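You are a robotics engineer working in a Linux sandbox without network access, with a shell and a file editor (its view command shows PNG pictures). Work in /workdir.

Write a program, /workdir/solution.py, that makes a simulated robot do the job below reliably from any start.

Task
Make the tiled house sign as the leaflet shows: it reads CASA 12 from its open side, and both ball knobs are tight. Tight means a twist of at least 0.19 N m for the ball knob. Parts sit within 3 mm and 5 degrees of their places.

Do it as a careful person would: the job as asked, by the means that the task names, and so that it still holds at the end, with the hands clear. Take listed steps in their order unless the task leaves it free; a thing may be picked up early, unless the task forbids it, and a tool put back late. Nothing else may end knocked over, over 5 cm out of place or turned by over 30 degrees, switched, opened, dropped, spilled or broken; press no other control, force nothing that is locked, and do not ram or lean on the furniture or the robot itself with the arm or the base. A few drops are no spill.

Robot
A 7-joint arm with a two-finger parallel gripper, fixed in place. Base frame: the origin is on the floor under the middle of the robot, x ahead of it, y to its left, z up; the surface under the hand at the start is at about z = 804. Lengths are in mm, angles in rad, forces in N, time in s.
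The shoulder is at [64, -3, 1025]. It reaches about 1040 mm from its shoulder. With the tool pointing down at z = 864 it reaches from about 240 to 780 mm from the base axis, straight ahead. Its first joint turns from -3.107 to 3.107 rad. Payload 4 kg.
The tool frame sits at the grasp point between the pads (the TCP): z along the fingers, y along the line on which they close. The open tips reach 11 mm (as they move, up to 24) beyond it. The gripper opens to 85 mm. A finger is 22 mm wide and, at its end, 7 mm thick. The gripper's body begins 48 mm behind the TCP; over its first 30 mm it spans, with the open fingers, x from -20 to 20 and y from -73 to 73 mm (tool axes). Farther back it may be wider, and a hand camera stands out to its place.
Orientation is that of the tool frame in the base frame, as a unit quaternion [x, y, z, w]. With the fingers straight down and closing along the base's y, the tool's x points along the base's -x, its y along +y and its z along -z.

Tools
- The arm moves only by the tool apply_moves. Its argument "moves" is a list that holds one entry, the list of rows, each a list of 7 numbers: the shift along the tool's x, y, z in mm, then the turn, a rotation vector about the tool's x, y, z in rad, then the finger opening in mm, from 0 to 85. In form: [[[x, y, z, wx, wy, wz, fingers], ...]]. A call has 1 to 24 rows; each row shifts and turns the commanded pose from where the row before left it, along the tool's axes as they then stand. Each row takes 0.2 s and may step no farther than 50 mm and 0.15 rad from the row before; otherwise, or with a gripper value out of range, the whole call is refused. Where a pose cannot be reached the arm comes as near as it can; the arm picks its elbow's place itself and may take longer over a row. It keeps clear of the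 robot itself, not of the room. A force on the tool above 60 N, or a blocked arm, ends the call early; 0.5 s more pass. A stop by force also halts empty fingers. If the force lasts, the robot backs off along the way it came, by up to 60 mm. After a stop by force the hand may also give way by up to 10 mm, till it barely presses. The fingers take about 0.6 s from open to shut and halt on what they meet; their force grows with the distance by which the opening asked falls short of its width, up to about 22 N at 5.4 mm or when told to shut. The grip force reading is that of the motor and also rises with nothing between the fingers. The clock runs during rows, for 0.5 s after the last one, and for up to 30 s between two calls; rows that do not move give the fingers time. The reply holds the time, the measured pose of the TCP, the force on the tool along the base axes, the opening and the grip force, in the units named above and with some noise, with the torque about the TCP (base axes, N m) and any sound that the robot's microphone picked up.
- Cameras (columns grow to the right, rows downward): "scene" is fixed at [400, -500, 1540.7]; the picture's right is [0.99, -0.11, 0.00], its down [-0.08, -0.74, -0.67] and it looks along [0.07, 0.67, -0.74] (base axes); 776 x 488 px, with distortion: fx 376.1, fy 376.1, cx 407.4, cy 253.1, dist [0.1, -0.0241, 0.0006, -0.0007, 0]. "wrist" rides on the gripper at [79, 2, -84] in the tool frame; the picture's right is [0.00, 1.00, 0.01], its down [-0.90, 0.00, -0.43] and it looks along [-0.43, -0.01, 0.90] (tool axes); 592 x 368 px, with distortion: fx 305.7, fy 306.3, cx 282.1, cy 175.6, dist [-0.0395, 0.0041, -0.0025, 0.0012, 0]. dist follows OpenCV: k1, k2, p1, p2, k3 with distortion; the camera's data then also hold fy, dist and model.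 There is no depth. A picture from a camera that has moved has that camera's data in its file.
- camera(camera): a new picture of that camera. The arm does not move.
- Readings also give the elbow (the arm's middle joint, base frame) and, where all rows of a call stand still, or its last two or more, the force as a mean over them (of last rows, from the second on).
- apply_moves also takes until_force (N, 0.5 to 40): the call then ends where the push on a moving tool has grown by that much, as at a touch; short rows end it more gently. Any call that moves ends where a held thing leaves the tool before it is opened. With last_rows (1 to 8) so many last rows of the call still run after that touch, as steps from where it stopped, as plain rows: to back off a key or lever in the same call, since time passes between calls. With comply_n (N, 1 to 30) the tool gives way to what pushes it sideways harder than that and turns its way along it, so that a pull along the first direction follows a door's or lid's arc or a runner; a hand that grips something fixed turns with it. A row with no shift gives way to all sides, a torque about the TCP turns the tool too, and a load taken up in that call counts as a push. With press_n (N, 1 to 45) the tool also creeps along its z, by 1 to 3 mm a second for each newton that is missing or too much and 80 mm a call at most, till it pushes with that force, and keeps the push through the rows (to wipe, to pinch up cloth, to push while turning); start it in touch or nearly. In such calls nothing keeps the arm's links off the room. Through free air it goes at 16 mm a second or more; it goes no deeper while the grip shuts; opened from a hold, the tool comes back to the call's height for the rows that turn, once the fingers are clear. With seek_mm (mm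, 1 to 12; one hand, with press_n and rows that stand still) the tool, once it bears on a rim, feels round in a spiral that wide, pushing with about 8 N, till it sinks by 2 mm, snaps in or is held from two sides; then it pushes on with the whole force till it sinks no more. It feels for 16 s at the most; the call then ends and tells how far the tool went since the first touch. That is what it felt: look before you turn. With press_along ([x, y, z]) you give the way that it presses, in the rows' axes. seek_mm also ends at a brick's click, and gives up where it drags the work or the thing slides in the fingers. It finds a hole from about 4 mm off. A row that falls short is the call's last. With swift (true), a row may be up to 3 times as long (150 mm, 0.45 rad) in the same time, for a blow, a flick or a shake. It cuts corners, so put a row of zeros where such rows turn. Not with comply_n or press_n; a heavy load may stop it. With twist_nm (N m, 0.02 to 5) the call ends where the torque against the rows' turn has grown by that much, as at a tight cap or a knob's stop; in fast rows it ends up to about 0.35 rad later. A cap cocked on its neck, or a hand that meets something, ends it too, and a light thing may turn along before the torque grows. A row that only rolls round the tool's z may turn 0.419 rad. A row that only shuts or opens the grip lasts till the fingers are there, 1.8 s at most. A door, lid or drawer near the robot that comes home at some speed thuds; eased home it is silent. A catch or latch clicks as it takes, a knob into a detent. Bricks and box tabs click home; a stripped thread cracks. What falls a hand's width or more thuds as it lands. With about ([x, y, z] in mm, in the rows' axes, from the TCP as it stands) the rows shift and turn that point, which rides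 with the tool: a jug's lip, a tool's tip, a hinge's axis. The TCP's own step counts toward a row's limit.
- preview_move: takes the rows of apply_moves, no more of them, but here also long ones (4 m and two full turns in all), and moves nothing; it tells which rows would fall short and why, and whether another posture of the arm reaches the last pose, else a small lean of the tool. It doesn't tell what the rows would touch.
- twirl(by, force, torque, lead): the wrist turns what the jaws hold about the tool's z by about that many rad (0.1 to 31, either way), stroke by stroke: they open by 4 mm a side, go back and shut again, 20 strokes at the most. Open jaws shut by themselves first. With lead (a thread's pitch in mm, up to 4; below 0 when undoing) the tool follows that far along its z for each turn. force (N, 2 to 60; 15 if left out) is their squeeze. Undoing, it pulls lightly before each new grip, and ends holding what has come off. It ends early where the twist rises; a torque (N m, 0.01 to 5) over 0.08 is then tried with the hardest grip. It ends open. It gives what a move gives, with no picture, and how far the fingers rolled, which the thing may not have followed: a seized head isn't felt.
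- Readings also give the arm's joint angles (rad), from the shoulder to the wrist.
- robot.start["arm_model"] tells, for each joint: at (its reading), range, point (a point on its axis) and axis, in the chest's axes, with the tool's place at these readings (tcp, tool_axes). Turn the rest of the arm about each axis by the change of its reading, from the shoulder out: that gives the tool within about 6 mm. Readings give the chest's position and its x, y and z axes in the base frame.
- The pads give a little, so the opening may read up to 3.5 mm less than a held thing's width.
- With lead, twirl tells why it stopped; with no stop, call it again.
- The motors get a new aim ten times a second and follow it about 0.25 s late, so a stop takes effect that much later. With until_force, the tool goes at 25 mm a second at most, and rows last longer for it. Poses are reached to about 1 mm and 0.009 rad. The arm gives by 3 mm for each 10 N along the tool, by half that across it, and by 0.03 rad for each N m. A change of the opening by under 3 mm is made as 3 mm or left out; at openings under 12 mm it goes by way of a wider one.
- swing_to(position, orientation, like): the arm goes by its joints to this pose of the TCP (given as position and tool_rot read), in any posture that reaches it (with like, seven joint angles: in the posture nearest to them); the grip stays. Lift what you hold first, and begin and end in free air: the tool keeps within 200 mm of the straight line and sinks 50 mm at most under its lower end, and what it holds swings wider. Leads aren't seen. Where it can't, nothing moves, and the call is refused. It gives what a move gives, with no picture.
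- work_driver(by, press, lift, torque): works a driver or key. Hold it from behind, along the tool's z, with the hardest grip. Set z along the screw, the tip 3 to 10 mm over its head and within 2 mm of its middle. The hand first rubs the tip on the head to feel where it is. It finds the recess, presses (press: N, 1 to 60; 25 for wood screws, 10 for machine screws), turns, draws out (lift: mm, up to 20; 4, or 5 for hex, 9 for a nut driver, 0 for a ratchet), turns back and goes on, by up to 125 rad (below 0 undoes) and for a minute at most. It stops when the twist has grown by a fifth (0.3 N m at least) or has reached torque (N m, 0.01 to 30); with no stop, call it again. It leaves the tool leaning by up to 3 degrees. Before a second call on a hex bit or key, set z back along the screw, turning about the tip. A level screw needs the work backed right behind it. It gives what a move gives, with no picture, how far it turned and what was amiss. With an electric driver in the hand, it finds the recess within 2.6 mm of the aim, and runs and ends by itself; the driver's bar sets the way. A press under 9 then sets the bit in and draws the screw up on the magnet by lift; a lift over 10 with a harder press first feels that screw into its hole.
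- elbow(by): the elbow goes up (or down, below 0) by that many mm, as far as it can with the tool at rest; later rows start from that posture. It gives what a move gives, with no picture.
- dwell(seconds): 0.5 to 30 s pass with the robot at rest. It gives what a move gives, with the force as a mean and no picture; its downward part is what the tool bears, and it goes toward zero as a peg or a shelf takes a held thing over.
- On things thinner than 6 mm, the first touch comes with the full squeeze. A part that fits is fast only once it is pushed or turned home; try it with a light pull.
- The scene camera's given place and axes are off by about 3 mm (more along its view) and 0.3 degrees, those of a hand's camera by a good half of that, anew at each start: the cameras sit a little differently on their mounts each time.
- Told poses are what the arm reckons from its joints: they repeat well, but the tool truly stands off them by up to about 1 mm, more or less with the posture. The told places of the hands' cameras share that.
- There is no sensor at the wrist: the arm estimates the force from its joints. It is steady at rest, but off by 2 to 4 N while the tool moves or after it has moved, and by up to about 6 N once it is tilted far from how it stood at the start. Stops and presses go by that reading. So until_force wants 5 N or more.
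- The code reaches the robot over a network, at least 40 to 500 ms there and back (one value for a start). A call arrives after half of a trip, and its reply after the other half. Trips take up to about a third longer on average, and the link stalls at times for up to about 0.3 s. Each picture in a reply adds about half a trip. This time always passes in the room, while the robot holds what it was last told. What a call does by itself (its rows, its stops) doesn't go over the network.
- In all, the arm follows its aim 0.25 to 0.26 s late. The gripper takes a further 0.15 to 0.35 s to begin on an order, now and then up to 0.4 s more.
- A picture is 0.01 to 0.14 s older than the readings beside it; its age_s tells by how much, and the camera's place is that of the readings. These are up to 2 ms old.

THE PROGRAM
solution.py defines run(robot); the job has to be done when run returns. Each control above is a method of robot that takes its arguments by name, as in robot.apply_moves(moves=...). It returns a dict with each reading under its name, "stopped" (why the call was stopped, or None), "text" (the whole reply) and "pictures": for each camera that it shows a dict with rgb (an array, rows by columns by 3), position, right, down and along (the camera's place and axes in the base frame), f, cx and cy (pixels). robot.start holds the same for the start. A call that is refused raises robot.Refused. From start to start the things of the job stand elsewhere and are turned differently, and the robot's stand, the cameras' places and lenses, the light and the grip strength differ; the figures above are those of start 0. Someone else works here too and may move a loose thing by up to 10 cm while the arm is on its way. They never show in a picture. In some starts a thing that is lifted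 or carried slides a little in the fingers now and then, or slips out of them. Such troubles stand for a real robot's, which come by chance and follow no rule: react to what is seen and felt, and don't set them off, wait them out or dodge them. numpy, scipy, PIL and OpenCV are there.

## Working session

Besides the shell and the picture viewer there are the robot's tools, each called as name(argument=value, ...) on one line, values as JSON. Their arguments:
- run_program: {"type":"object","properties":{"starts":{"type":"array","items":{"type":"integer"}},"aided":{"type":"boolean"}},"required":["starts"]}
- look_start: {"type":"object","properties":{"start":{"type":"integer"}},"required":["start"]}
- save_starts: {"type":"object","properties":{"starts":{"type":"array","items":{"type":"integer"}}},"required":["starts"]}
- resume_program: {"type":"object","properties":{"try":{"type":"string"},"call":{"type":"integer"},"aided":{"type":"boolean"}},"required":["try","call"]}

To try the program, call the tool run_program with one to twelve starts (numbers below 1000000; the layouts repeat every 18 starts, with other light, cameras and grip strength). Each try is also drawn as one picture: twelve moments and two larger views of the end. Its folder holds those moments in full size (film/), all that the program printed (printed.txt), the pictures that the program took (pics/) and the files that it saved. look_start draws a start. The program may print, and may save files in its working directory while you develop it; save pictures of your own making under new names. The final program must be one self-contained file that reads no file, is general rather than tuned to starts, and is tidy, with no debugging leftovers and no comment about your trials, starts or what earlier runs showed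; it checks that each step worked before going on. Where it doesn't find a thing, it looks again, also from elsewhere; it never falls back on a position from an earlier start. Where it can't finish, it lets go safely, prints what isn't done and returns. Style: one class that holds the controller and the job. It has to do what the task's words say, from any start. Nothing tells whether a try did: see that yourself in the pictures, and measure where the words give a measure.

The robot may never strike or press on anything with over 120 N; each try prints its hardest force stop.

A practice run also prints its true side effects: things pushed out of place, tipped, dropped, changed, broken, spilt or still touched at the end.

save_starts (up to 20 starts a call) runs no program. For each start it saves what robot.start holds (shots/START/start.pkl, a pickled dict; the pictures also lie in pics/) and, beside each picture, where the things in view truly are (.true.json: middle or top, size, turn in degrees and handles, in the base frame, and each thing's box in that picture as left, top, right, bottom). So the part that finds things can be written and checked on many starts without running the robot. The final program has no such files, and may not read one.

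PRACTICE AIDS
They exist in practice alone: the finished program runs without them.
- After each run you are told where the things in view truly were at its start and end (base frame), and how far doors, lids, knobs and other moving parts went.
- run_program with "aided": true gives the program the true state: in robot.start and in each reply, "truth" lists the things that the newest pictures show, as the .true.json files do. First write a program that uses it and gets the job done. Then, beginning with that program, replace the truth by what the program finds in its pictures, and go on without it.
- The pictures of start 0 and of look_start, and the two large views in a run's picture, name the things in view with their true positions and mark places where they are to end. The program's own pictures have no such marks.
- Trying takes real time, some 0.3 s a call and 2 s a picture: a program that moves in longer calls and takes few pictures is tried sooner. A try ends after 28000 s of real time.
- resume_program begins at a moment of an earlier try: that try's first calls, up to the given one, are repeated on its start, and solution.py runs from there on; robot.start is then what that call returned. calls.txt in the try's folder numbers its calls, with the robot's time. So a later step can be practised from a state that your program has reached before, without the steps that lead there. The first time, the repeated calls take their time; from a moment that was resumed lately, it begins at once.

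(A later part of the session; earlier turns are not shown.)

```bash
cd /workdir && ls && wc -l src/* && cat src/0_head.py src/1_geometry.py src/2_shapes.py
```

```text
__pycache__
base.py
build.sh
cal0.py
dev.py
g1.py
g2.py
g3.py
harness.py
lg.sh
lq.sh
mont.py
par.sh
pics
runs
shots
solution.py
src
start0
tmp
vis0.py
   15 src/0_head.py
  140 src/1_geometry.py
  211 src/2_shapes.py
  345 src/3_vision.py
  616 src/4_builder.py
 1327 total
"""Assembles the tiled house sign: nine tiles, two pillars, the top rail and two ball knobs.

Lengths are in mm and angles in rad unless a name or comment says degrees.  A pose is a
4 x 4 matrix.  Everything is measured with the wrist camera against models of the parts.
"""
import itertools
from collections import Counter
from types import SimpleNamespace as Record

import cv2
import numpy as np
from scipy import ndimage
from scipy.optimize import least_squares
from scipy.spatial.transform import Rotation

# ---------------------------------------------------------------------------- geometry

EX, EY, EZ = np.eye(3)


def norm(v):
    return np.linalg.norm(v, axis=-1)


def unit(v):
    v = np.asarray(v, float)
    return v / np.maximum(norm(v), 1e-9)[..., None]


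def rot(vector):
    return Rotation.from_rotvec(vector).as_matrix()


def rotvec(matrix):
    return Rotation.from_matrix(matrix).as_rotvec()


def pose(place=(0, 0, 0), axes=np.eye(3)):
    """Builds one pose, or a stack of them."""
    place, axes = np.asarray(place, float), np.asarray(axes, float)
    out = np.zeros(np.broadcast_shapes(place.shape[:-1], axes.shape[:-2]) + (4, 4))
    out[..., :3, :3], out[..., :3, 3], out[..., 3, 3] = axes, place, 1
    return out


def inverse(at):
    return np.linalg.inv(at)


def apply(at, points):
    """Takes points from a pose's own axes to the axes it is given in."""
    points = np.asarray(points, float)
    place = at[..., :3, 3] if points.ndim == 1 or at.ndim == 2 else at[..., None, :3, 3]
    return points @ np.swapaxes(at[..., :3, :3], -1, -2) + place


def shifted(at, by):
    return pose(at[..., :3, 3] + by, at[..., :3, :3])


def raised(at, height):
    """The same pose, no lower than the given height."""
    return shifted(at, np.maximum(height - at[..., 2, 3], 0)[..., None] * EZ)


def yaw_of(direction):
    return np.arctan2(direction[..., 1], direction[..., 0])


def tilt_of(at):
    """The angle between a pose's z and the vertical line."""
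    return np.arccos(np.minimum(np.abs(at[..., 2, 2]), 1))


def spun(at, count):
    """A pose turned to evenly spaced headings about its own z."""
    return at @ pose(axes=rot(np.outer(np.arange(count) * 2 * np.pi / count, EZ)))


def pointing(heading, pitch=0.0, roll=0.0):
    """Tool axes, fingers down, with the camera looking along the heading (all in degrees).

    A positive pitch swings the fingers toward the heading and so lowers the camera.
    """
    angles = np.stack(np.broadcast_arrays(heading, -np.asarray(pitch), roll), -1)
    return Rotation.from_euler("ZYX", angles, degrees=True).as_matrix() @ np.diag([-1.0, 1, -1])


def combos(*choices):
    """Every combination of the choices, one array for each."""
    return np.array(list(itertools.product(*choices)), float).T


def tip_reach(gap):
    """How far the finger tips stand beyond the TCP at an opening."""
    return np.sqrt(57.15 ** 2 - (gap / 2 - 5) ** 2) - 32.85


def split_turn(axes):
    """Splits tool axes into a heading and the lean of the fingers from straight down."""
    fingers = axes[:, 2]
    hinge = np.cross(-EZ, fingers)
    lean = unit(hinge) * np.arctan2(norm(hinge), -fingers[2])
    return yaw_of(-rot(-lean) @ axes[:, 0]), lean


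def path_between(start, end, step, turn, laps=0):
    """Evenly spaced poses from start to end; laps adds whole turns about the vertical."""
    (head0, lean0), (head1, lean1) = split_turn(start[:3, :3]), split_turn(end[:3, :3])
    sweep = (head1 - head0 + np.pi) % (2 * np.pi) - np.pi + 2 * np.pi * laps
    shift = end[:3, 3] - start[:3, 3]
    count = int(np.ceil(max(1, norm(shift) / step, (abs(sweep) + norm(lean1 - lean0)) / turn)))
    part = np.linspace(0, 1, count + 1)
    axes = rot(lean0 + np.outer(part, lean1 - lean0)) @ pointing(np.degrees(head0 + part * sweep))
    return pose(start[:3, 3] + np.outer(part, shift), axes)


def measure_arm(start):
    """The shoulder's place and the link lengths, from the robot's own arm model."""
    model = start["arm_model"]
    point, axis = np.array(model["point"]), unit(model["axis"])
    chest = np.array(start["chest position"])
    return Record(shoulder=chest + [point[0, 0], point[0, 1], point[1, 2]],
                  upper=abs((point[3] - point[1]) @ axis[2]),
                  fore=abs((point[5] - point[3]) @ axis[4]),
                  hand=norm(model["tcp"] - point[5]))


def posture(arm, tools):
    """Rough elbow-up joint angles for tool poses."""
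    fingers = tools[..., :3, 2]
    wrist = tools[..., :3, 3] - arm.hand * fingers - arm.shoulder
    q1 = yaw_of(wrist)
    bend = (norm(wrist) ** 2 - arm.upper ** 2 - arm.fore ** 2) / (2 * arm.upper * arm.fore)
    q4 = np.arccos(np.clip(bend, -1, 1))
    q2 = (np.arctan2(norm(wrist[..., :2]), wrist[..., 2])
          - np.arctan2(arm.fore * np.sin(q4), arm.upper + arm.fore * np.cos(q4)))
    slope = q2 + q4
    fore = np.stack([np.sin(slope) * np.cos(q1), np.sin(slope) * np.sin(q1), np.cos(slope)], -1)
    side = np.stack([-np.sin(q1), np.cos(q1), 0 * q1], -1)
    hinge = unit(np.cross(fore, fingers))
    q5 = np.arctan2((np.cross(hinge, side) * fore).sum(-1), (hinge * side).sum(-1))
    q6 = np.arccos(np.clip((fore * fingers).sum(-1), -1, 1))
    q7 = np.arctan2((hinge * tools[..., :3, 0]).sum(-1), -(hinge * tools[..., :3, 1]).sum(-1))
    return np.stack([q1, q2, 0 * q1, q4, q5, q6, q7], -1)


def slack(arm, tools):
    """The angle that each joint has left to its end or to being stretched; below 0 is out of reach."""
    q = posture(arm, tools)
    low = np.array([-2.5, -1.0, -3.0, 0.15, -2.6, 0.15, -2.9])
    high = np.array([2.5, 2.0, 3.0, 2.45, 2.6, 1.98, 2.9])
    return np.minimum(q - low, high - q)


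# ------------------------------------------------------------------------------ shapes
# A shape is a set of edge samples and a set of solids.  An edge sample is a row of point,
# tangent, the normals of the two faces that meet there, and a radius for round bodies.
# A solid is a row of centre, half sizes, the rounding of its plan and its rounding all over.

NONE = np.zeros(3)


def edge(start, end, step, first=NONE, second=NONE, radius=0.0):
    start, end = np.asarray(start, float), np.asarray(end, float)
    count = max(2, round(min(norm(end - start), 4 * norm(end - start) ** 0.6) / step))
    points = start + np.outer((np.arange(count) + 0.75) / (count + 0.5), end - start)
    tangent = unit(end - start) if np.array_equal(first, second) else np.cross(first, second)
    return [[*point, *tangent, *first, *second, radius] for point in points]


def box(low, high, step=5.0):
    centre, half = np.add(low, high) / 2, np.abs(np.subtract(high, low)) / 2
    edges = []
    for axis, one, other in itertools.product(range(3), (-1, 1), (-1, 1)):
        along, first, second = np.roll(np.eye(3), -axis, 0) * [[1], [one], [other]]
        middle = centre + half * (first + second)
        edges += edge(middle - half * along, middle + half * along, step, first, second)
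    return edges, [[*centre, *half, 0, 0]]


def wire(points, radius, step=4.0):
    return [row for start, end in zip(points, points[1:]) for side in (-1, 1)
            for row in edge(start, end, step, radius=side * radius)], []


def rim(centre, radius, face, count=10):
    """The edge of a round face; a radius below 0 makes it the edge of a hole."""
    spokes = rot(np.outer(np.arange(count) * 2 * np.pi / count, EZ)) @ EX
    return [[*(centre + radius * out), *np.cross(face, out), *face, *out, 0] for out in spokes], []


def cylinder(x, low, high, radius):
    foot, top = np.array([x, 0, low]), np.array([x, 0, high])
    edges = wire([foot, top], radius)[0] + rim(foot, radius, -EZ)[0] + rim(top, radius, EZ)[0]
    return edges, [[x, 0, (low + high) / 2, 0, 0, (high - low) / 2, radius, 0]]


def ball(centre, radius):
    heights, angles = np.linspace(-0.98, 0.98, 36), 2.4 * np.arange(36)
    tangents = np.c_[np.sqrt(1 - heights ** 2)[:, None] * np.c_[np.cos(angles), np.sin(angles)], heights]
    return [[*centre, *way, *NONE, *NONE, radius] for way in tangents], [[*centre, *NONE, 0, radius]]


def shape(*pieces, **traits):
    edges, solids = (np.array(sum(rows, [])) for rows in zip(*pieces))
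    reach = solids[:, 3:6] + solids[:, 6:7] * [1, 1, 0] + solids[:, 7:]
    corners = solids[:, None, :3] + reach[:, None] * combos(*[(-1, 1)] * 3).T
    low, high = corners.min((0, 1)), corners.max((0, 1))
    return Record(edges=edges, solids=solids, corners=corners, half=(high - low) / 2,
                  **{"middle": (low + high) / 2, **traits})


def middle_of(part):
    return apply(part.at, part.shape.middle)


def distance(body, points):
    """How far points, given in a shape's axes, lie outside of it."""
    least = np.inf
    for *centre, x, y, z, plan, over in body.solids:
        out = np.abs(points - centre) - [x, y, z]
        side = norm(np.maximum(out[..., :2], 0)) + np.minimum(out[..., :2].max(-1), 0) - plan
        outside = np.hypot(np.maximum(side, 0), np.maximum(out[..., 2], 0))
        least = np.minimum(least, outside + np.minimum(np.maximum(side, out[..., 2]), 0) - over)
    return least


def lowest(body, at):
    """The height of a shape's lowest point, leaving out the ends of a long one."""
    up, edges = at[..., 2, :3], body.edges[np.abs(body.edges[:, 0]) < 50]
    bulge = np.abs(edges[:, 12]) * np.sqrt(np.maximum(1 - (up @ edges[:, 3:6].T) ** 2, 0))
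    return at[..., 2, 3] + (up @ edges[:, :3].T - bulge).min(-1)


def hand_shape(gap):
    """The fingers, the gripper's body, the wrist and the camera, in the tool's axes."""
    tip, inner = tip_reach(gap), gap / 2
    steps = [(11, 7.5, 0, 38), (8, 13.5, 7, 45), (18, 16, 40, 60), (14, 31, 46, 60)]
    fingers = [box((-x, side * inner, tip - far), (x, side * (inner + y), tip - near), 99)
               for x, y, near, far in steps for side in (-1, 1)]
    wide = max(inner + 32, 62)
    return shape(*fingers, box((-20, -wide, -95), (20, wide, tip - 60), 99),
                 box((-38, -45, -140), (38, 45, -62), 99), box((-48, -48, -330), (48, 48, -140), 99),
                 box((30, -30, -135), (112, 30, -72), 99))


def clearance(hand, tools, things):
    """The least distance between the hand, at any of some poses, and some things."""
    least = np.inf
    for thing in things:
        relative = inverse(tools) @ thing.at
        edges = thing.shape.edges
        least = min(least, (distance(hand, apply(relative, edges[:, :3])) - np.abs(edges[:, 12])).min(),
                    distance(thing.shape, apply(inverse(relative), hand.corners.reshape(-1, 3))).min())
    return least


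def grasps(part, hold, floor):
    """Tool poses all round a hold's closing line that cover the hold and stay above a floor."""
    point, closing, width, firm = hold
    fingers = unit(np.cross(closing, np.cross(closing, EZ))) if closing[2] < 0.9 else EY
    base = part.at[:3, :3] @ np.column_stack([np.cross(closing, fingers), closing, fingers])
    swing, flip = np.radians(combos(np.arange(0, 360, 5), (0, 180)))
    axes = base @ rot(np.outer(swing, EY)) @ rot(np.outer(flip, EZ))
    axes = axes[axes[:, 2, 2] < -0.25]
    point, tip = apply(part.at, point), tip_reach(width)
    tools = pose(point - axes[:, :, 2] * (tip - (14 if firm else 6)), axes)
    bottom = apply(tools, hand_shape(width).corners.reshape(-1, 3))[..., 2].min(1)
    tools = shifted(tools, np.outer(np.maximum(floor + 1 - bottom, 0), EZ))
    on_pad = apply(inverse(tools), point)
    return tools[(np.abs(on_pad[:, :2]) < [9.5, 0.7]).all(1) & (on_pad[:, 2] < tip - 1)]


SLOT_PITCH, SLOT_FLOOR, SLOT_MOUTH = 39.0, 6.0, 52.5
STUD_X, STUD_SHOULDER, STUD_TOP = 196.0, 88.0, 100.0
TILE_HEIGHT, PILLAR_HEIGHT, RAIL_THICKNESS = 75.0, 76.5, 5.0
BALL_HEIGHT, BALL_RADIUS = 25.5, 13.0
RACK_HEIGHT = 8.0

DIVIDERS = SLOT_PITCH * (np.arange(10) - 4.5)
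SCROLL = np.array([(100, 0, 6), (75, 0, 8), (53, 0, 15), (37, 0, 32), (27, 0, 39), (18, 0, 39),
                   (10, 0, 33), (6.5, 0, 24), (9, 0, 16), (15, 0, 12.5), (24, 0, 14), (28, 0, 22)])

SPOKES = rot(np.outer(np.radians(np.arange(0, 180, 10)), EZ)) @ EX

# Each part's origin is the middle of its underside; the open side and the glaze face -y.
#   tint: weights of log red, green and blue that rise from the surroundings to the part
#   keyed: the axes whose direction tells poses apart    least: the lowest score of a true match
#   density: guesses per square mm in a search           tips: degrees about x at which it can rest
#   turns: how many headings are alike                   mouth: the height at which it enters
#   holds: point, closing line and width of each grip, and whether it serves for fitting the part
FRAME = shape(box((-212, -28, 0), (212, 28, SLOT_FLOOR), 3),
              (box((-176.3, 4.5, SLOT_FLOOR), (176.3, 7.5, SLOT_MOUTH), 6)[0],
               box((-179, -6.5, 0), (179, 7.5, 50))[1]),
              *[(edge((x + side * 0.75, -3, 51), (x + side * 0.75, 3, 51), 2, EZ, side * EX), [])
                for x in DIVIDERS for side in (-1, 1)],
              *[cylinder(x, SLOT_FLOOR, STUD_TOP - 0.5, 3) for x in (-STUD_X, STUD_X)],
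              tint=(-1, 0, 0), keyed=(1, 0, 0), least=0.2, density=0.05, rests=[[0]])
RAIL = shape(box((-208, -10, 0), (208, 10, RAIL_THICKNESS), 2.5),
             wire(SCROLL, 1.75), wire(SCROLL * [-1, 1, 1], 1.75),
             ([], box((-40, -0.4, 5), (40, 0.4, 40))[1]),
             *[rim((x, 0, RAIL_THICKNESS), -3.75, EZ) for x in (-STUD_X, STUD_X)],
             tint=(-1, 0, 0), keyed=(1, 0, 1), least=0.25, density=0.2, rests=[[0, 0, 95, -95]],
             turns=2, mouth=STUD_TOP,
             holds=[((0, 0, 2.5), EY, 20, True), *[((x, 9, 2.5), EZ, 5, False) for x in (-130, 130)]])
PILLAR = shape(cylinder(0, 0, PILLAR_HEIGHT, 9), rim((0, 0, PILLAR_HEIGHT), -3.75, EZ),
               tint=(-1, 0, 1), keyed=(0, 0, 1), least=0.18, density=0.05, rests=[[0], [90, 90, 75]],
               turns=24, mouth=STUD_TOP, holds=[((0, 0, 62), way, 18, True) for way in SPOKES])
KNOB = shape(cylinder(0, 0, 15, 8), ball((0, 0, BALL_HEIGHT), BALL_RADIUS),
             tint=(0.5, 0.5, -1.3), keyed=(0, 0, 1), least=0.28, density=0.06, rests=[[0, 80, 90]],
             turns=24, mouth=STUD_TOP, middle=BALL_HEIGHT * EZ,
             holds=[((0, 0, BALL_HEIGHT), unit(way + rise * EZ), 26, rise == 0)
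                    for way in SPOKES for rise in (-0.35, 0, 0.35)])
TILE = shape(box((-17.5, -3.5, 0), (17.5, 3.5, TILE_HEIGHT), 3),
             (edge((-16, -3.5, 71.3), (16, -3.5, 71.3), 3.5, -EY, -EY), []),
             *[(edge((17.5 * x, -1.5, z), (17.5 * x, 1.5, z), 0.75, x * EX, face), [])
               for x in (-1, 1) for z, face in ((0, -EZ), (TILE_HEIGHT, EZ))],
             tint=(0, 0, 0), keyed=(1, 0, 1), least=0.6, density=1.5,
             rests=[[0], [-90, -90, -105, -75, -55, -30], [90, 90, 105, 75, 55, 30]], turns=1, mouth=SLOT_MOUTH,
             holds=[((0, 0, 67), EY, 7, True), *[((0, 0, z), EX, 35, False) for z in (58, 42)]])
TILE_BACK = Record(**{**vars(TILE), "tint": (2.5, -3.5, 1), "least": 0.3, "density": 0.5})
LEAFLET = shape(box((-200, 0, 0), (200, 30, 320), 8))

# The upper four fifths of each glazed face, in cells of 2.5 mm.
DESIGNS = ["lemon", "flower", "C", "A", "S", "1", "2"]
INKS = {".": (1, 1, 1), "#": (0.36, 0.39, 0.62), "+": (0.66, 0.68, 0.8),
        "o": (0.95, 0.8, 0.35), "*": (0.72, 0.33, 0.25), "%": (0.5, 0.62, 0.45)}
GLAZE = np.log([[INKS[cell] for cell in row] for row in """
############## ############## ############## ############## ############## ############## ##############
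++++++++++++++ ++++++++++++++ ++++++++++++++ ++++++++++++++ ++++++++++++++ ++++++++++++++ ++++++++++++++
.ooo..oo..ooo. .ooo..oo..ooo. .ooo..oo..ooo. .ooo..oo..ooo. .ooo..oo..ooo. .ooo..oo..ooo. .ooo..oo..ooo.
.oo...oo...oo. .oo...oo...oo. .oo...oo...oo. .oo...oo...oo. .oo...oo...oo. .oo...oo...oo. .oo...oo...oo.
.............. .............. .............. .............. .............. .............. ..............
.............. .............. .............. .............. .............. .............. ..............
.............. .............. ......+++..... ......+....... ......++...... .............. .....++.......
..%%%%........ .............. ....+##+++#+.. ......##...... ...++++++#+... ......+#...... ..+##+###+....
..%%%%%....... .............. ...+##+...++.. .....+##+..... ..+##+..++#... .....+##...... ..+#+..+###...
........%%%%.. .............. ...##+.....+.. .....+##+..... ..+#+....+#... ....+###...... ..+#....###+..
........%%%... ......oo...... ..+##......+.. .....++#+..... ..##+.....+... .....+##...... ..++....+##+..
.............. .....o**o..... ..+##......... .....++##..... ..###......... .....+##...... ........+##+..
.....oooo..... ...********... ..##+......... ....++.##..... ..+###++...... .....+##...... ........###+..
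....oooooo.... ...***oo***... ..##+......... ....++.##+.... ..+#####++.... .....+##...... ........###...
...ooooooo.... ...**oooo**... ..##+......... ....+..+#+.... ...+######+... .....+##...... .......+##+...
...oooooooo... ...**ooo***... ..##+......... ....+..+##.... ....++#####+.. .....+##...... ......+##+....
...oooooooo... ...***oo***... ..##+......... ....#++###.... .......+###+.. .....+##...... ......##+.....
...oooooooo... ...********... ..###......... ...+++++##+... .........###.. .....+##...... .....##+......
....oooooo.... .....o**o..... ..+##......+.. ...++...##+... ..+......+##.. .....+##+..... ....+#+.......
....oooooo.... ......oo...... ...##+.....+.. ...+....+#+... ..+......+#+.. .....+##...... ...+#+........
......oo...... .............. ...+##....++.. ...+....+##... ..#+.....+#+.. .....+##+..... ..+##+++++++..
...%%%........ .............. ....+##+++++.. ..+#....+##+.. ..+#+++++#+... .....+##+..... ..##########..
..%%%%........ .............. .....++++++... ..+#+...+##+.. ..++++++++.... ....+####+.... ..+########+..
....%......... .............. .............. ..++.......... .............. ....++++++.... ..............
""".split()]).reshape(24, len(DESIGNS), 14, 3).transpose(1, 0, 2, 3)
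GLAZE_POINTS = combos(73.75 - 2.5 * np.arange(24), [-3.5], 2.5 * np.arange(14) - 16.25)[::-1].T

SHAPES = {"frame": FRAME, "rail": RAIL, "pillar": PILLAR, "knob": KNOB, **dict.fromkeys(DESIGNS, TILE)}

SIGN = ["lemon", "C", "A", "S", "A", "flower", "1", "2", "lemon"]
RAIL_SEAT = SLOT_FLOOR + PILLAR_HEIGHT
STEPS = ([(design, (SLOT_PITCH * (k - 4), 0, SLOT_FLOOR)) for k, design in enumerate(SIGN)]
         + [("pillar", (x, 0, SLOT_FLOOR)) for x in (STUD_X, -STUD_X)]
         + [("rail", (0, 0, RAIL_SEAT))]
         + [("knob", (x, 0, RAIL_SEAT + RAIL_THICKNESS)) for x in (-STUD_X, STUD_X)])
```

```bash
cd /workdir && cat src/3_vision.py
```

```text
# ------------------------------------------------------------------------------ vision


def camera_pose(picture):
    axes = np.transpose([picture["right"], picture["down"], picture["along"]])
    return pose(picture["position"], Rotation.from_matrix(axes).as_matrix())


def make_view(picture, tool, gap, mount):
    """A wrist picture without its distortion, with the pixels that the fingers leave free."""
    lens = np.array([[picture["f"], 0, picture["cx"]], [0, picture["fy"], picture["cy"]], [0, 0, 1]])
    rows, columns = picture["rgb"].shape[:2]
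    source = cv2.initUndistortRectifyMap(lens, np.array(picture["dist"], float), None, lens,
                                         (columns, rows), cv2.CV_32FC1)
    rgb = cv2.remap(np.float32(picture["rgb"]), *source, cv2.INTER_CUBIC, None, cv2.BORDER_REPLICATE)
    rgb = cv2.GaussianBlur(rgb.clip(0, 255), (0, 0), 0.6)
    view = Record(rgb=rgb, soft=cv2.GaussianBlur(np.log(rgb + 12), (0, 0), 1.0), lens=lens,
                  at=camera_pose(picture) @ mount)
    free = cv2.remap(np.ones((rows, columns), np.uint8), *source, cv2.INTER_NEAREST)
    for corners in hand_shape(gap).corners[:8]:
        outline = cv2.convexHull(np.int32(np.round(project(view, apply(tool, corners)))))
        cv2.fillConvexPoly(free, outline, 0)
    view.free = np.float32(cv2.erode(free, np.ones((5, 5)), borderValue=0))
    return view


def project(view, points):
    seen = (points - view.at[:3, 3]) @ (view.at[:3, :3] @ view.lens.T)
    return seen[..., :2] / np.maximum(seen[..., 2:], 1.0)


def sample(image, pixels):
    """An image's values at pixels, and zeros outside of it."""
    flat = np.float32(pixels).reshape(-1, 2)
    grid = np.pad(flat, ((0, 1024 - len(flat) % 1024), (0, 0))).reshape(-1, 1024, 2)
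    values = cv2.remap(image, grid, None, cv2.INTER_LINEAR).reshape(-1, *image.shape[2:])
    return values[:len(flat)].reshape(pixels.shape[:-1] + image.shape[2:])


def outline(edges, at, view):
    """Where a view shows edge samples, the way across each, and on which side the outside is."""
    eye = np.einsum("...ji,...j->...i", at[..., :3, :3], view.at[:3, 3] - at[..., :3, 3])
    rays = edges[:, :3] - eye[..., None, :]
    across, radius = unit(np.cross(edges[:, 3:6], rays)), edges[:, 12]
    first, second = (np.sign((rays * edges[:, k:k + 3]).sum(-1)) for k in (6, 9))
    bulge = radius * (1 + 0.5 * (radius / norm(rays)) ** 2)
    return Record(points=apply(at, edges[:, :3] + bulge[..., None] * across),
                  across=across @ np.swapaxes(at[..., :3, :3], -1, -2),
                  side=np.sign(radius) + (first - second) / 2, facing=np.minimum(first, second) <= 0)


def hidden(view, points, parts, onward=False):
    """Which points have a part between them and the camera (or, with onward, behind them)."""
    rays = unit(view.at[:3, 3] - points) * (-1 if onward else 1)
    steps = np.r_[0:12:1.5, 12:160:4.0]
    covered = np.zeros(len(points), bool)
    for part in parts:
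        start, way = apply(inverse(part.at), points), rays @ part.at[:3, :3]
        near = ~covered & (norm(np.cross(part.shape.middle - start, way)) < norm(part.shape.half))
        trail = start[near, None] + steps[:, None] * way[near, None]
        covered[near] = (distance(part.shape, trail) < -0.5).any(1)
    return covered


def find_edges(part, view, others, span):
    """Looks across each visible edge sample of a part for steps in colour, up to span pixels off."""
    line = outline(part.shape.edges, part.at, view)
    keep = line.facing & (sample(view.free, project(view, line.points)) > 0.99)
    keep[keep] = ~hidden(view, line.points[keep], [part, *others])
    points, across, side = line.points[keep], line.across[keep], line.side[keep]
    side[hidden(view, points + side[:, None] * across, [part], onward=True)] = 0
    pixels = project(view, points)
    way = project(view, points + across) - pixels
    offsets = np.arange(-span - 2, span + 3.0)
    probe = pixels[:, None] + offsets[:, None] * unit(way)[:, None]
    colours = sample(view.rgb, probe)
    step = norm(colours[:, 2:] - colours[:, :-2])
    before, here, after = step[:, :-2], step[:, 1:-1], step[:, 2:]
    peak = (here > before) & (here >= after) & (sample(view.free, probe)[:, 2:-2] > 0.99)
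    change = np.log(colours[:, 3:-1] + 20) - np.log(colours[:, 1:-3] + 20)
    strength = peak * np.tanh(norm(change) / 0.25) ** 2
    strength *= np.where(side[:, None] * (change @ part.shape.tint) > 0.02, 0.1, 1.0)
    place = offsets[2:-2] + peak * 0.5 * (after - before) / np.maximum(2 * here - before - after, 1e-3)
    return Record(points=points, slope=across * norm(way)[:, None], side=side,
                  place=place, strength=strength)


def edge_equations(found, origin, axes):
    """How each edge moves in the picture as a body shifts along and turns about the given axes."""
    return np.c_[found.slope @ axes, np.cross(found.points - origin, found.slope) @ axes]


def solve_edges(equations, found, leeway, sofar, blurs):
    """The motion that best lays edges on their steps in colour, and how well each then lies."""
    place, strength = np.vstack([f.place for f in found]), np.vstack([f.strength for f in found])
    motion = np.zeros(len(leeway))
    for blur in blurs:
        miss = place - (equations @ motion)[:, None]
        weight = strength * np.exp(-0.5 * (miss / blur) ** 2)
        weight /= weight.sum(1, keepdims=True) + 0.12
        trust = 0.25 / blur ** 2
        normal = trust * (equations.T * weight.sum(1)) @ equations + np.diag(leeway ** -2.0)
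        motion = np.linalg.solve(normal, trust * equations.T @ (weight * place).sum(1)
                                 - sofar / leeway ** 2)
    return motion, weight.sum(1)


def moved(at, motion, origin, axes):
    turn = rot(axes @ motion[3:])
    return pose(origin + axes @ motion[:3] + turn @ (at[:3, 3] - origin), turn @ at[:3, :3])


def fit(part, views, others, leeway, about=None, spans=(7, 4, 3), sofar=(0,) * 6):
    """Moves a part onto its edges in the views and returns the share of its outline that is seen.

    The leeway is the likely shift and turn in the axes of the pose about, the part's own if left out.
    """
    about = part.at if about is None else about
    leeway, sofar = np.array(leeway, float), np.array(sofar, float)
    for span in spans:
        found = [find_edges(part, view, others, span) for view in views]
        origin, axes = apply(about, sofar[:3]), about[:3, :3]
        equations = np.vstack([edge_equations(f, origin, axes) for f in found])
        motion, held = solve_edges(equations, found, leeway, sofar, np.geomspace(span / 2, span / 5, 6))
        part.at, sofar = moved(part.at, motion, origin, axes), sofar + motion
    outer = np.concatenate([f.side for f in found]) != 0
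    return held[outer].sum() / max(outer.sum(), 10)


def calibrate(parts, leeways, views):
    """Fits all parts together with the camera's seat on the hand, and returns the seat's correction."""
    leeway = np.concatenate([*leeways, [2.0] * 3, [0.003] * 3])
    sofar, mount = np.zeros(len(leeway)), np.eye(4)
    for span in (6, 4, 3, 3):
        found, blocks = [], []
        for (k, part), view in itertools.product(enumerate(parts), views):
            found.append(find_edges(part, view, parts[:k] + parts[k + 1:], span))
            blocks.append(np.zeros((len(found[-1].points), len(leeway))))
            blocks[-1][:, 6 * k:6 * k + 6] = edge_equations(found[-1], part.at[:3, 3], part.at[:3, :3])
            blocks[-1][:, -6:] = -edge_equations(found[-1], view.at[:3, 3], view.at[:3, :3])
        motion, _ = solve_edges(np.vstack(blocks), found, leeway, sofar,
                                np.geomspace(span / 2, span / 4, 6))
        sofar += motion
        steps = pose(motion.reshape(-1, 6)[:, :3], rot(motion.reshape(-1, 6)[:, 3:]))
        for thing, step in [*zip(parts, steps), *[(view, steps[-1]) for view in views]]:
            thing.at = thing.at @ step
        mount = mount @ steps[-1]
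    return mount


def contrast(body, poses, views, width, stride):
    """How well each pose's outline has the part's colour inside it and another one outside."""
    total, count = 0.0, 0.0
    edges = body.edges[np.random.default_rng(0).permutation(len(body.edges))[::stride]]
    for view in views:
        middle = apply(inverse(view.at), apply(poses, body.middle))
        shown = (np.abs(middle[:, :2]) < middle[:, 2:] * [1, 0.6] + body.half.max()).all(1)
        line = outline(edges, poses[shown], view)
        which, place = np.nonzero(line.side)
        points = line.points[which, place]
        outward = line.across[which, place] * line.side[which, place, None] * width
        image = np.dstack([view.soft @ np.float32(body.tint), view.free])
        inner, outer = (sample(image, project(view, points + way)) for way in (-outward, outward))
        weight = (inner[:, 1] * outer[:, 1] > 0.99) * 300 / norm(points - view.at[:3, 3])
        which = np.flatnonzero(shown)[which]
        total += np.bincount(which, weight * np.tanh((inner[:, 0] - outer[:, 0]) / 0.35), len(poses))
        count += np.bincount(which, weight, len(poses))
    return total / (count + 0.15 * len(edges))


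def sharpness(body, poses, views, width):
    """How well each pose's outline lies on steps in colour, in views from one and the same place."""
    line = outline(body.edges, poses, views[0])
    which, place = np.nonzero(line.side)
    points, across = line.points[which, place], line.across[which, place]
    one, other = (project(views[0], points + way * across) for way in (-width, width))
    usable = sample(views[0].free, one) * sample(views[0].free, other) > 0.99
    steps = [np.tanh(norm(sample(view.soft, one) - sample(view.soft, other)) / 0.25) for view in views]
    return (np.bincount(which, usable * np.mean(steps, 0), len(poses))
            / (np.bincount(which, usable, len(poses)) + 5))


def likeness(poses, views, stride=1):
    """How much the face of a tile at each pose looks like each design, in its two best views."""
    points = GLAZE_POINTS.reshape(24, 14, 3)[::stride, stride // 2::stride].reshape(-1, 3)
    blur = 0.3 * stride + 0.25
    designs = ndimage.gaussian_filter(GLAZE, (0, 1.3 * blur, blur, 0))[:, ::stride, stride // 2::stride]
    shading = np.linalg.qr(np.kron(np.vander(points[:, 2], 2), np.eye(3)))[0].astype(np.float32)

    def pattern(colours):
        colours = np.float32(colours).reshape(len(colours), len(shading))
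        colours = colours - colours @ shading @ shading.T
        return colours / np.sqrt((colours ** 2).sum(1, keepdims=True) + 0.04 ** 2 * len(shading))

    scores = np.zeros((2, len(poses), len(DESIGNS)), np.float32)
    for view in views:
        middle = apply(poses, TILE.middle)
        shown = (unit(middle - view.at[:3, 3]) * poses[:, :3, 1]).sum(1) > 0.2
        shown &= sample(view.free, project(view, middle)) > 0.5
        cameras = np.float32(view.lens @ inverse(view.at)[:3] @ poses[shown])
        seen = np.float32(np.c_[points, np.ones(len(points))]) @ np.swapaxes(cameras, 1, 2)
        score = pattern(sample(view.soft, seen[..., :2] / seen[..., 2:])) @ pattern(designs).T
        scores[:, shown] = np.sort([*scores[:, shown], score], axis=0)[1:]
    return scores[1] + 0.4 * np.maximum(scores[0] - 0.4, 0)


def resting_poses(body, area, levels, tips, count, rng):
    """Batches of random poses of a part that rests in an area, tipped by one of some angles about its x."""
    upsets = rot(np.outer(np.radians(tips), EX))
    depths = upsets[:, 2] @ body.middle - lowest(body, pose(axes=upsets))
    for left in range(count, 0, -20000):
        size = min(left, 20000)
        choice = rng.integers(len(tips), size=size)
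        axes = rot(np.outer(rng.uniform(-np.pi, np.pi, size), EZ)) @ upsets[choice]
        middles = np.c_[rng.uniform(*area, (size, 2)), rng.choice(levels, size) + depths[choice]]
        yield pose(middles - axes @ body.middle, axes)


def best_apart(body, poses, scores, count, apart=14):
    """The best-scoring poses that differ from each other."""
    order = np.argsort(-scores)[:20000]
    marks = apply(poses[order], body.middle + np.diag(body.half) * body.keyed) * [1, 1, 2]
    chosen, left = [], np.ones(len(order), bool)
    while left.any() and len(chosen) < count:
        chosen.append(left.argmax())
        left &= norm(marks - marks[chosen[-1]]).max(1) > apart
    return order[chosen]


def rate(body, poses, views, spread):
    """How well a part matches the views at poses that may be off by the spread."""
    if body is TILE:
        return likeness(poses, views, 2 if spread > 2.5 else 1).max(1)
    stride = max(1, len(body.edges) // (50 if spread > 2.5 else 200))
    return contrast(body, poses, views, max(1.25 * spread, 1.2), stride)


def search(body, batches, views, rng, lean, count):
    """Refines rough guesses at a part's pose by keeping and shaking the best of them."""
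    guesses = np.vstack([batch[np.argsort(-rate(body, batch, views, 4))[:500]] for batch in batches])
    poses, arms = guesses, np.hypot(np.roll(body.half, 1), np.roll(body.half, 2))
    for spread, kept in ((4, 8), (3, 4), (2.5, 2), (2, 1), (1.5, 1), (1, 1), (0.7, 1), (0, 1)):
        scores = rate(body, poses, views, spread)
        best = best_apart(body, poses, scores, kept * count)
        if not spread:
            return poses[best], scores[best]
        poses = np.repeat(poses[best], 60, axis=0)
        noise = rng.normal(size=(len(best), 60, 6)) * np.linspace(0, 1.3 * spread, 60)[:, None]
        noise, axes = noise.reshape(-1, 6), poses[:, :3, :3]
        shift = np.einsum("nij,nj->ni", axes, noise[:, :3] * (1 + body.half / 50))
        axes = rot(np.einsum("nij,nj->ni", axes, noise[:, 3:] / arms) * [lean, lean, 1]) @ axes
        if body is KNOB:
            axes[1::3] = rng.choice(guesses, len(axes[1::3]))[:, :3, :3]
        middles = apply(poses, body.middle) + shift * [1, 1, 0.5 if lean else 0]
        poses = pose(middles - axes @ body.middle, axes)


def overlaps(part, others):
    """Whether a part would share its room with another one."""
    main = part.shape.solids[0]
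    core = apply(part.at, main[:3] + np.outer([-0.6, 0, 0.6], main[3:6] * (main[3:6] > 12)))
    return any(distance(other.shape, apply(inverse(other.at), core)).min() < 1
               or other.shape is part.shape and norm(middle_of(other) - middle_of(part)) < 22
               for other in others)


def refit(part, views, others, lean, spans):
    """Fits a part that rests on something; with no lean it keeps its height and stays upright."""
    turn = 4 / norm(part.shape.half)
    leeway = [3, 3, 3 if lean else 0.4, 0.001 + 0.1 * lean, 0.001 + 0.1 * lean, turn]
    return fit(part, views, others, leeway, pose(middle_of(part)), spans)


def detect(body, kind, guesses, views, known, rng, lean, count):
    """The parts of one shape that the views show near the guesses, the surest first."""
    candidates, found = [], []
    for at, score in zip(*search(body, guesses, views, rng, lean, count)):
        part = Record(shape=body, at=at, home=None, misses=[])
        if score > body.least and not overlaps(part, known):
            support = refit(part, views, known, lean, (3, 3) if body is TILE else (6, 4, 3))
            part.surety = score - body.least + support
            part.kind = DESIGNS[likeness(at[None], views).argmax()] if body is TILE else kind
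            part.shape = SHAPES[kind]
            candidates.append(part)
    for part in sorted(candidates, key=lambda part: -part.surety):
        if part.surety > 0.55 and not overlaps(part, known + found):
            found.append(part)
    return found


def fit_in_hand(part, views, pinch, rng):
    """Moves a held part onto its pictures and tells how well it lies there.

    It can only slide and pivot between the pads, and most likely sinks.  The pose of the pinch
    has its y along the closing line and its z upward.
    """
    views = [Record(**{**vars(view), "at": views[-1].at}) for view in views]
    slips = rng.normal(size=(6000, 6)) * np.linspace(0, 1, 6000)[:, None] ** 2 * [6, 0, 0, 0, 0.3, 0]
    slips[1:, 2] = rng.uniform(-25, 9, len(slips) - 1)
    poses = pinch @ pose(slips[:, :3], rot(slips[:, 3:])) @ inverse(pinch) @ part.at

    def merit(poses, width):
        change = inverse(pinch) @ poses @ inverse(part.at) @ pinch
        x, z, pivot = change[:, 0, 3], change[:, 2, 3], change[:, 0, 2]
        doubt = np.log1p(np.c_[x, np.maximum(z, 0), z / 2, pivot / 0.04] ** 2) @ [0.02, 0.02, 0.004, 0.015]
        return sharpness(part.shape, poses, views, width) - doubt

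    fitted = []
    for k in (0, *best_apart(part.shape, poses, merit(poses, 0.9), 5, 4)):
        trial = Record(shape=part.shape, at=poses[k])
        leeway = np.maximum([0.4, 0.3, 6, 0.01, 0.03, 0.004], np.abs(slips[k]) * [0.2, 0, 1, 0, 1, 0])
        fit(trial, views, [], leeway, pinch, (4, 3), slips[k])
        fitted.append(trial.at)
    merits = merit(np.array(fitted), 0.5)
    part.at = fitted[merits.argmax()]
    return merits.max()


def roughness(points, views):
    """How strong the edges are at points on a surface, in the middling one of the views that show them."""
    amounts = []
    for view in views:
        grey = view.soft.mean(2)
        image = np.dstack([cv2.morphologyEx(grey, cv2.MORPH_GRADIENT, np.ones((5, 5))), view.free])
        amount, free = np.moveaxis(sample(image, project(view, points)), -1, 0)
        amounts.append(np.ma.masked_where(free < 0.99, amount))
    return np.ma.median(np.ma.stack(amounts), axis=0).filled(1.0)


def ribbing(at, views):
    """How plainly the side of the frame that a pose calls the open one shows its dividers."""
    along = SLOT_PITCH * (np.arange(8 * 26) / 26 - 4)
    points = apply(at, combos(along, [-6.5], np.arange(24, 46, 3)).T)
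    amounts = [0.0]
    for view in views:
        rays = unit(points - view.at[:3, 3]) @ at[:3, :3]
        pixels = project(view, points)
        usable = (sample(view.free, pixels) > 0.99) & (rays[:, 1] > 0.25)
        slots = sample(view.soft, pixels).reshape(8, 26, -1).mean(2)[usable.reshape(8, -1).all(1)]
        if len(slots) > 1:
            slopes = slots[:, 2:] - slots[:, :-2]
            amounts.append(np.sqrt(max(np.median((slopes[1:] * slopes[:-1]).mean(1)), 0)))
    return max(amounts)
```

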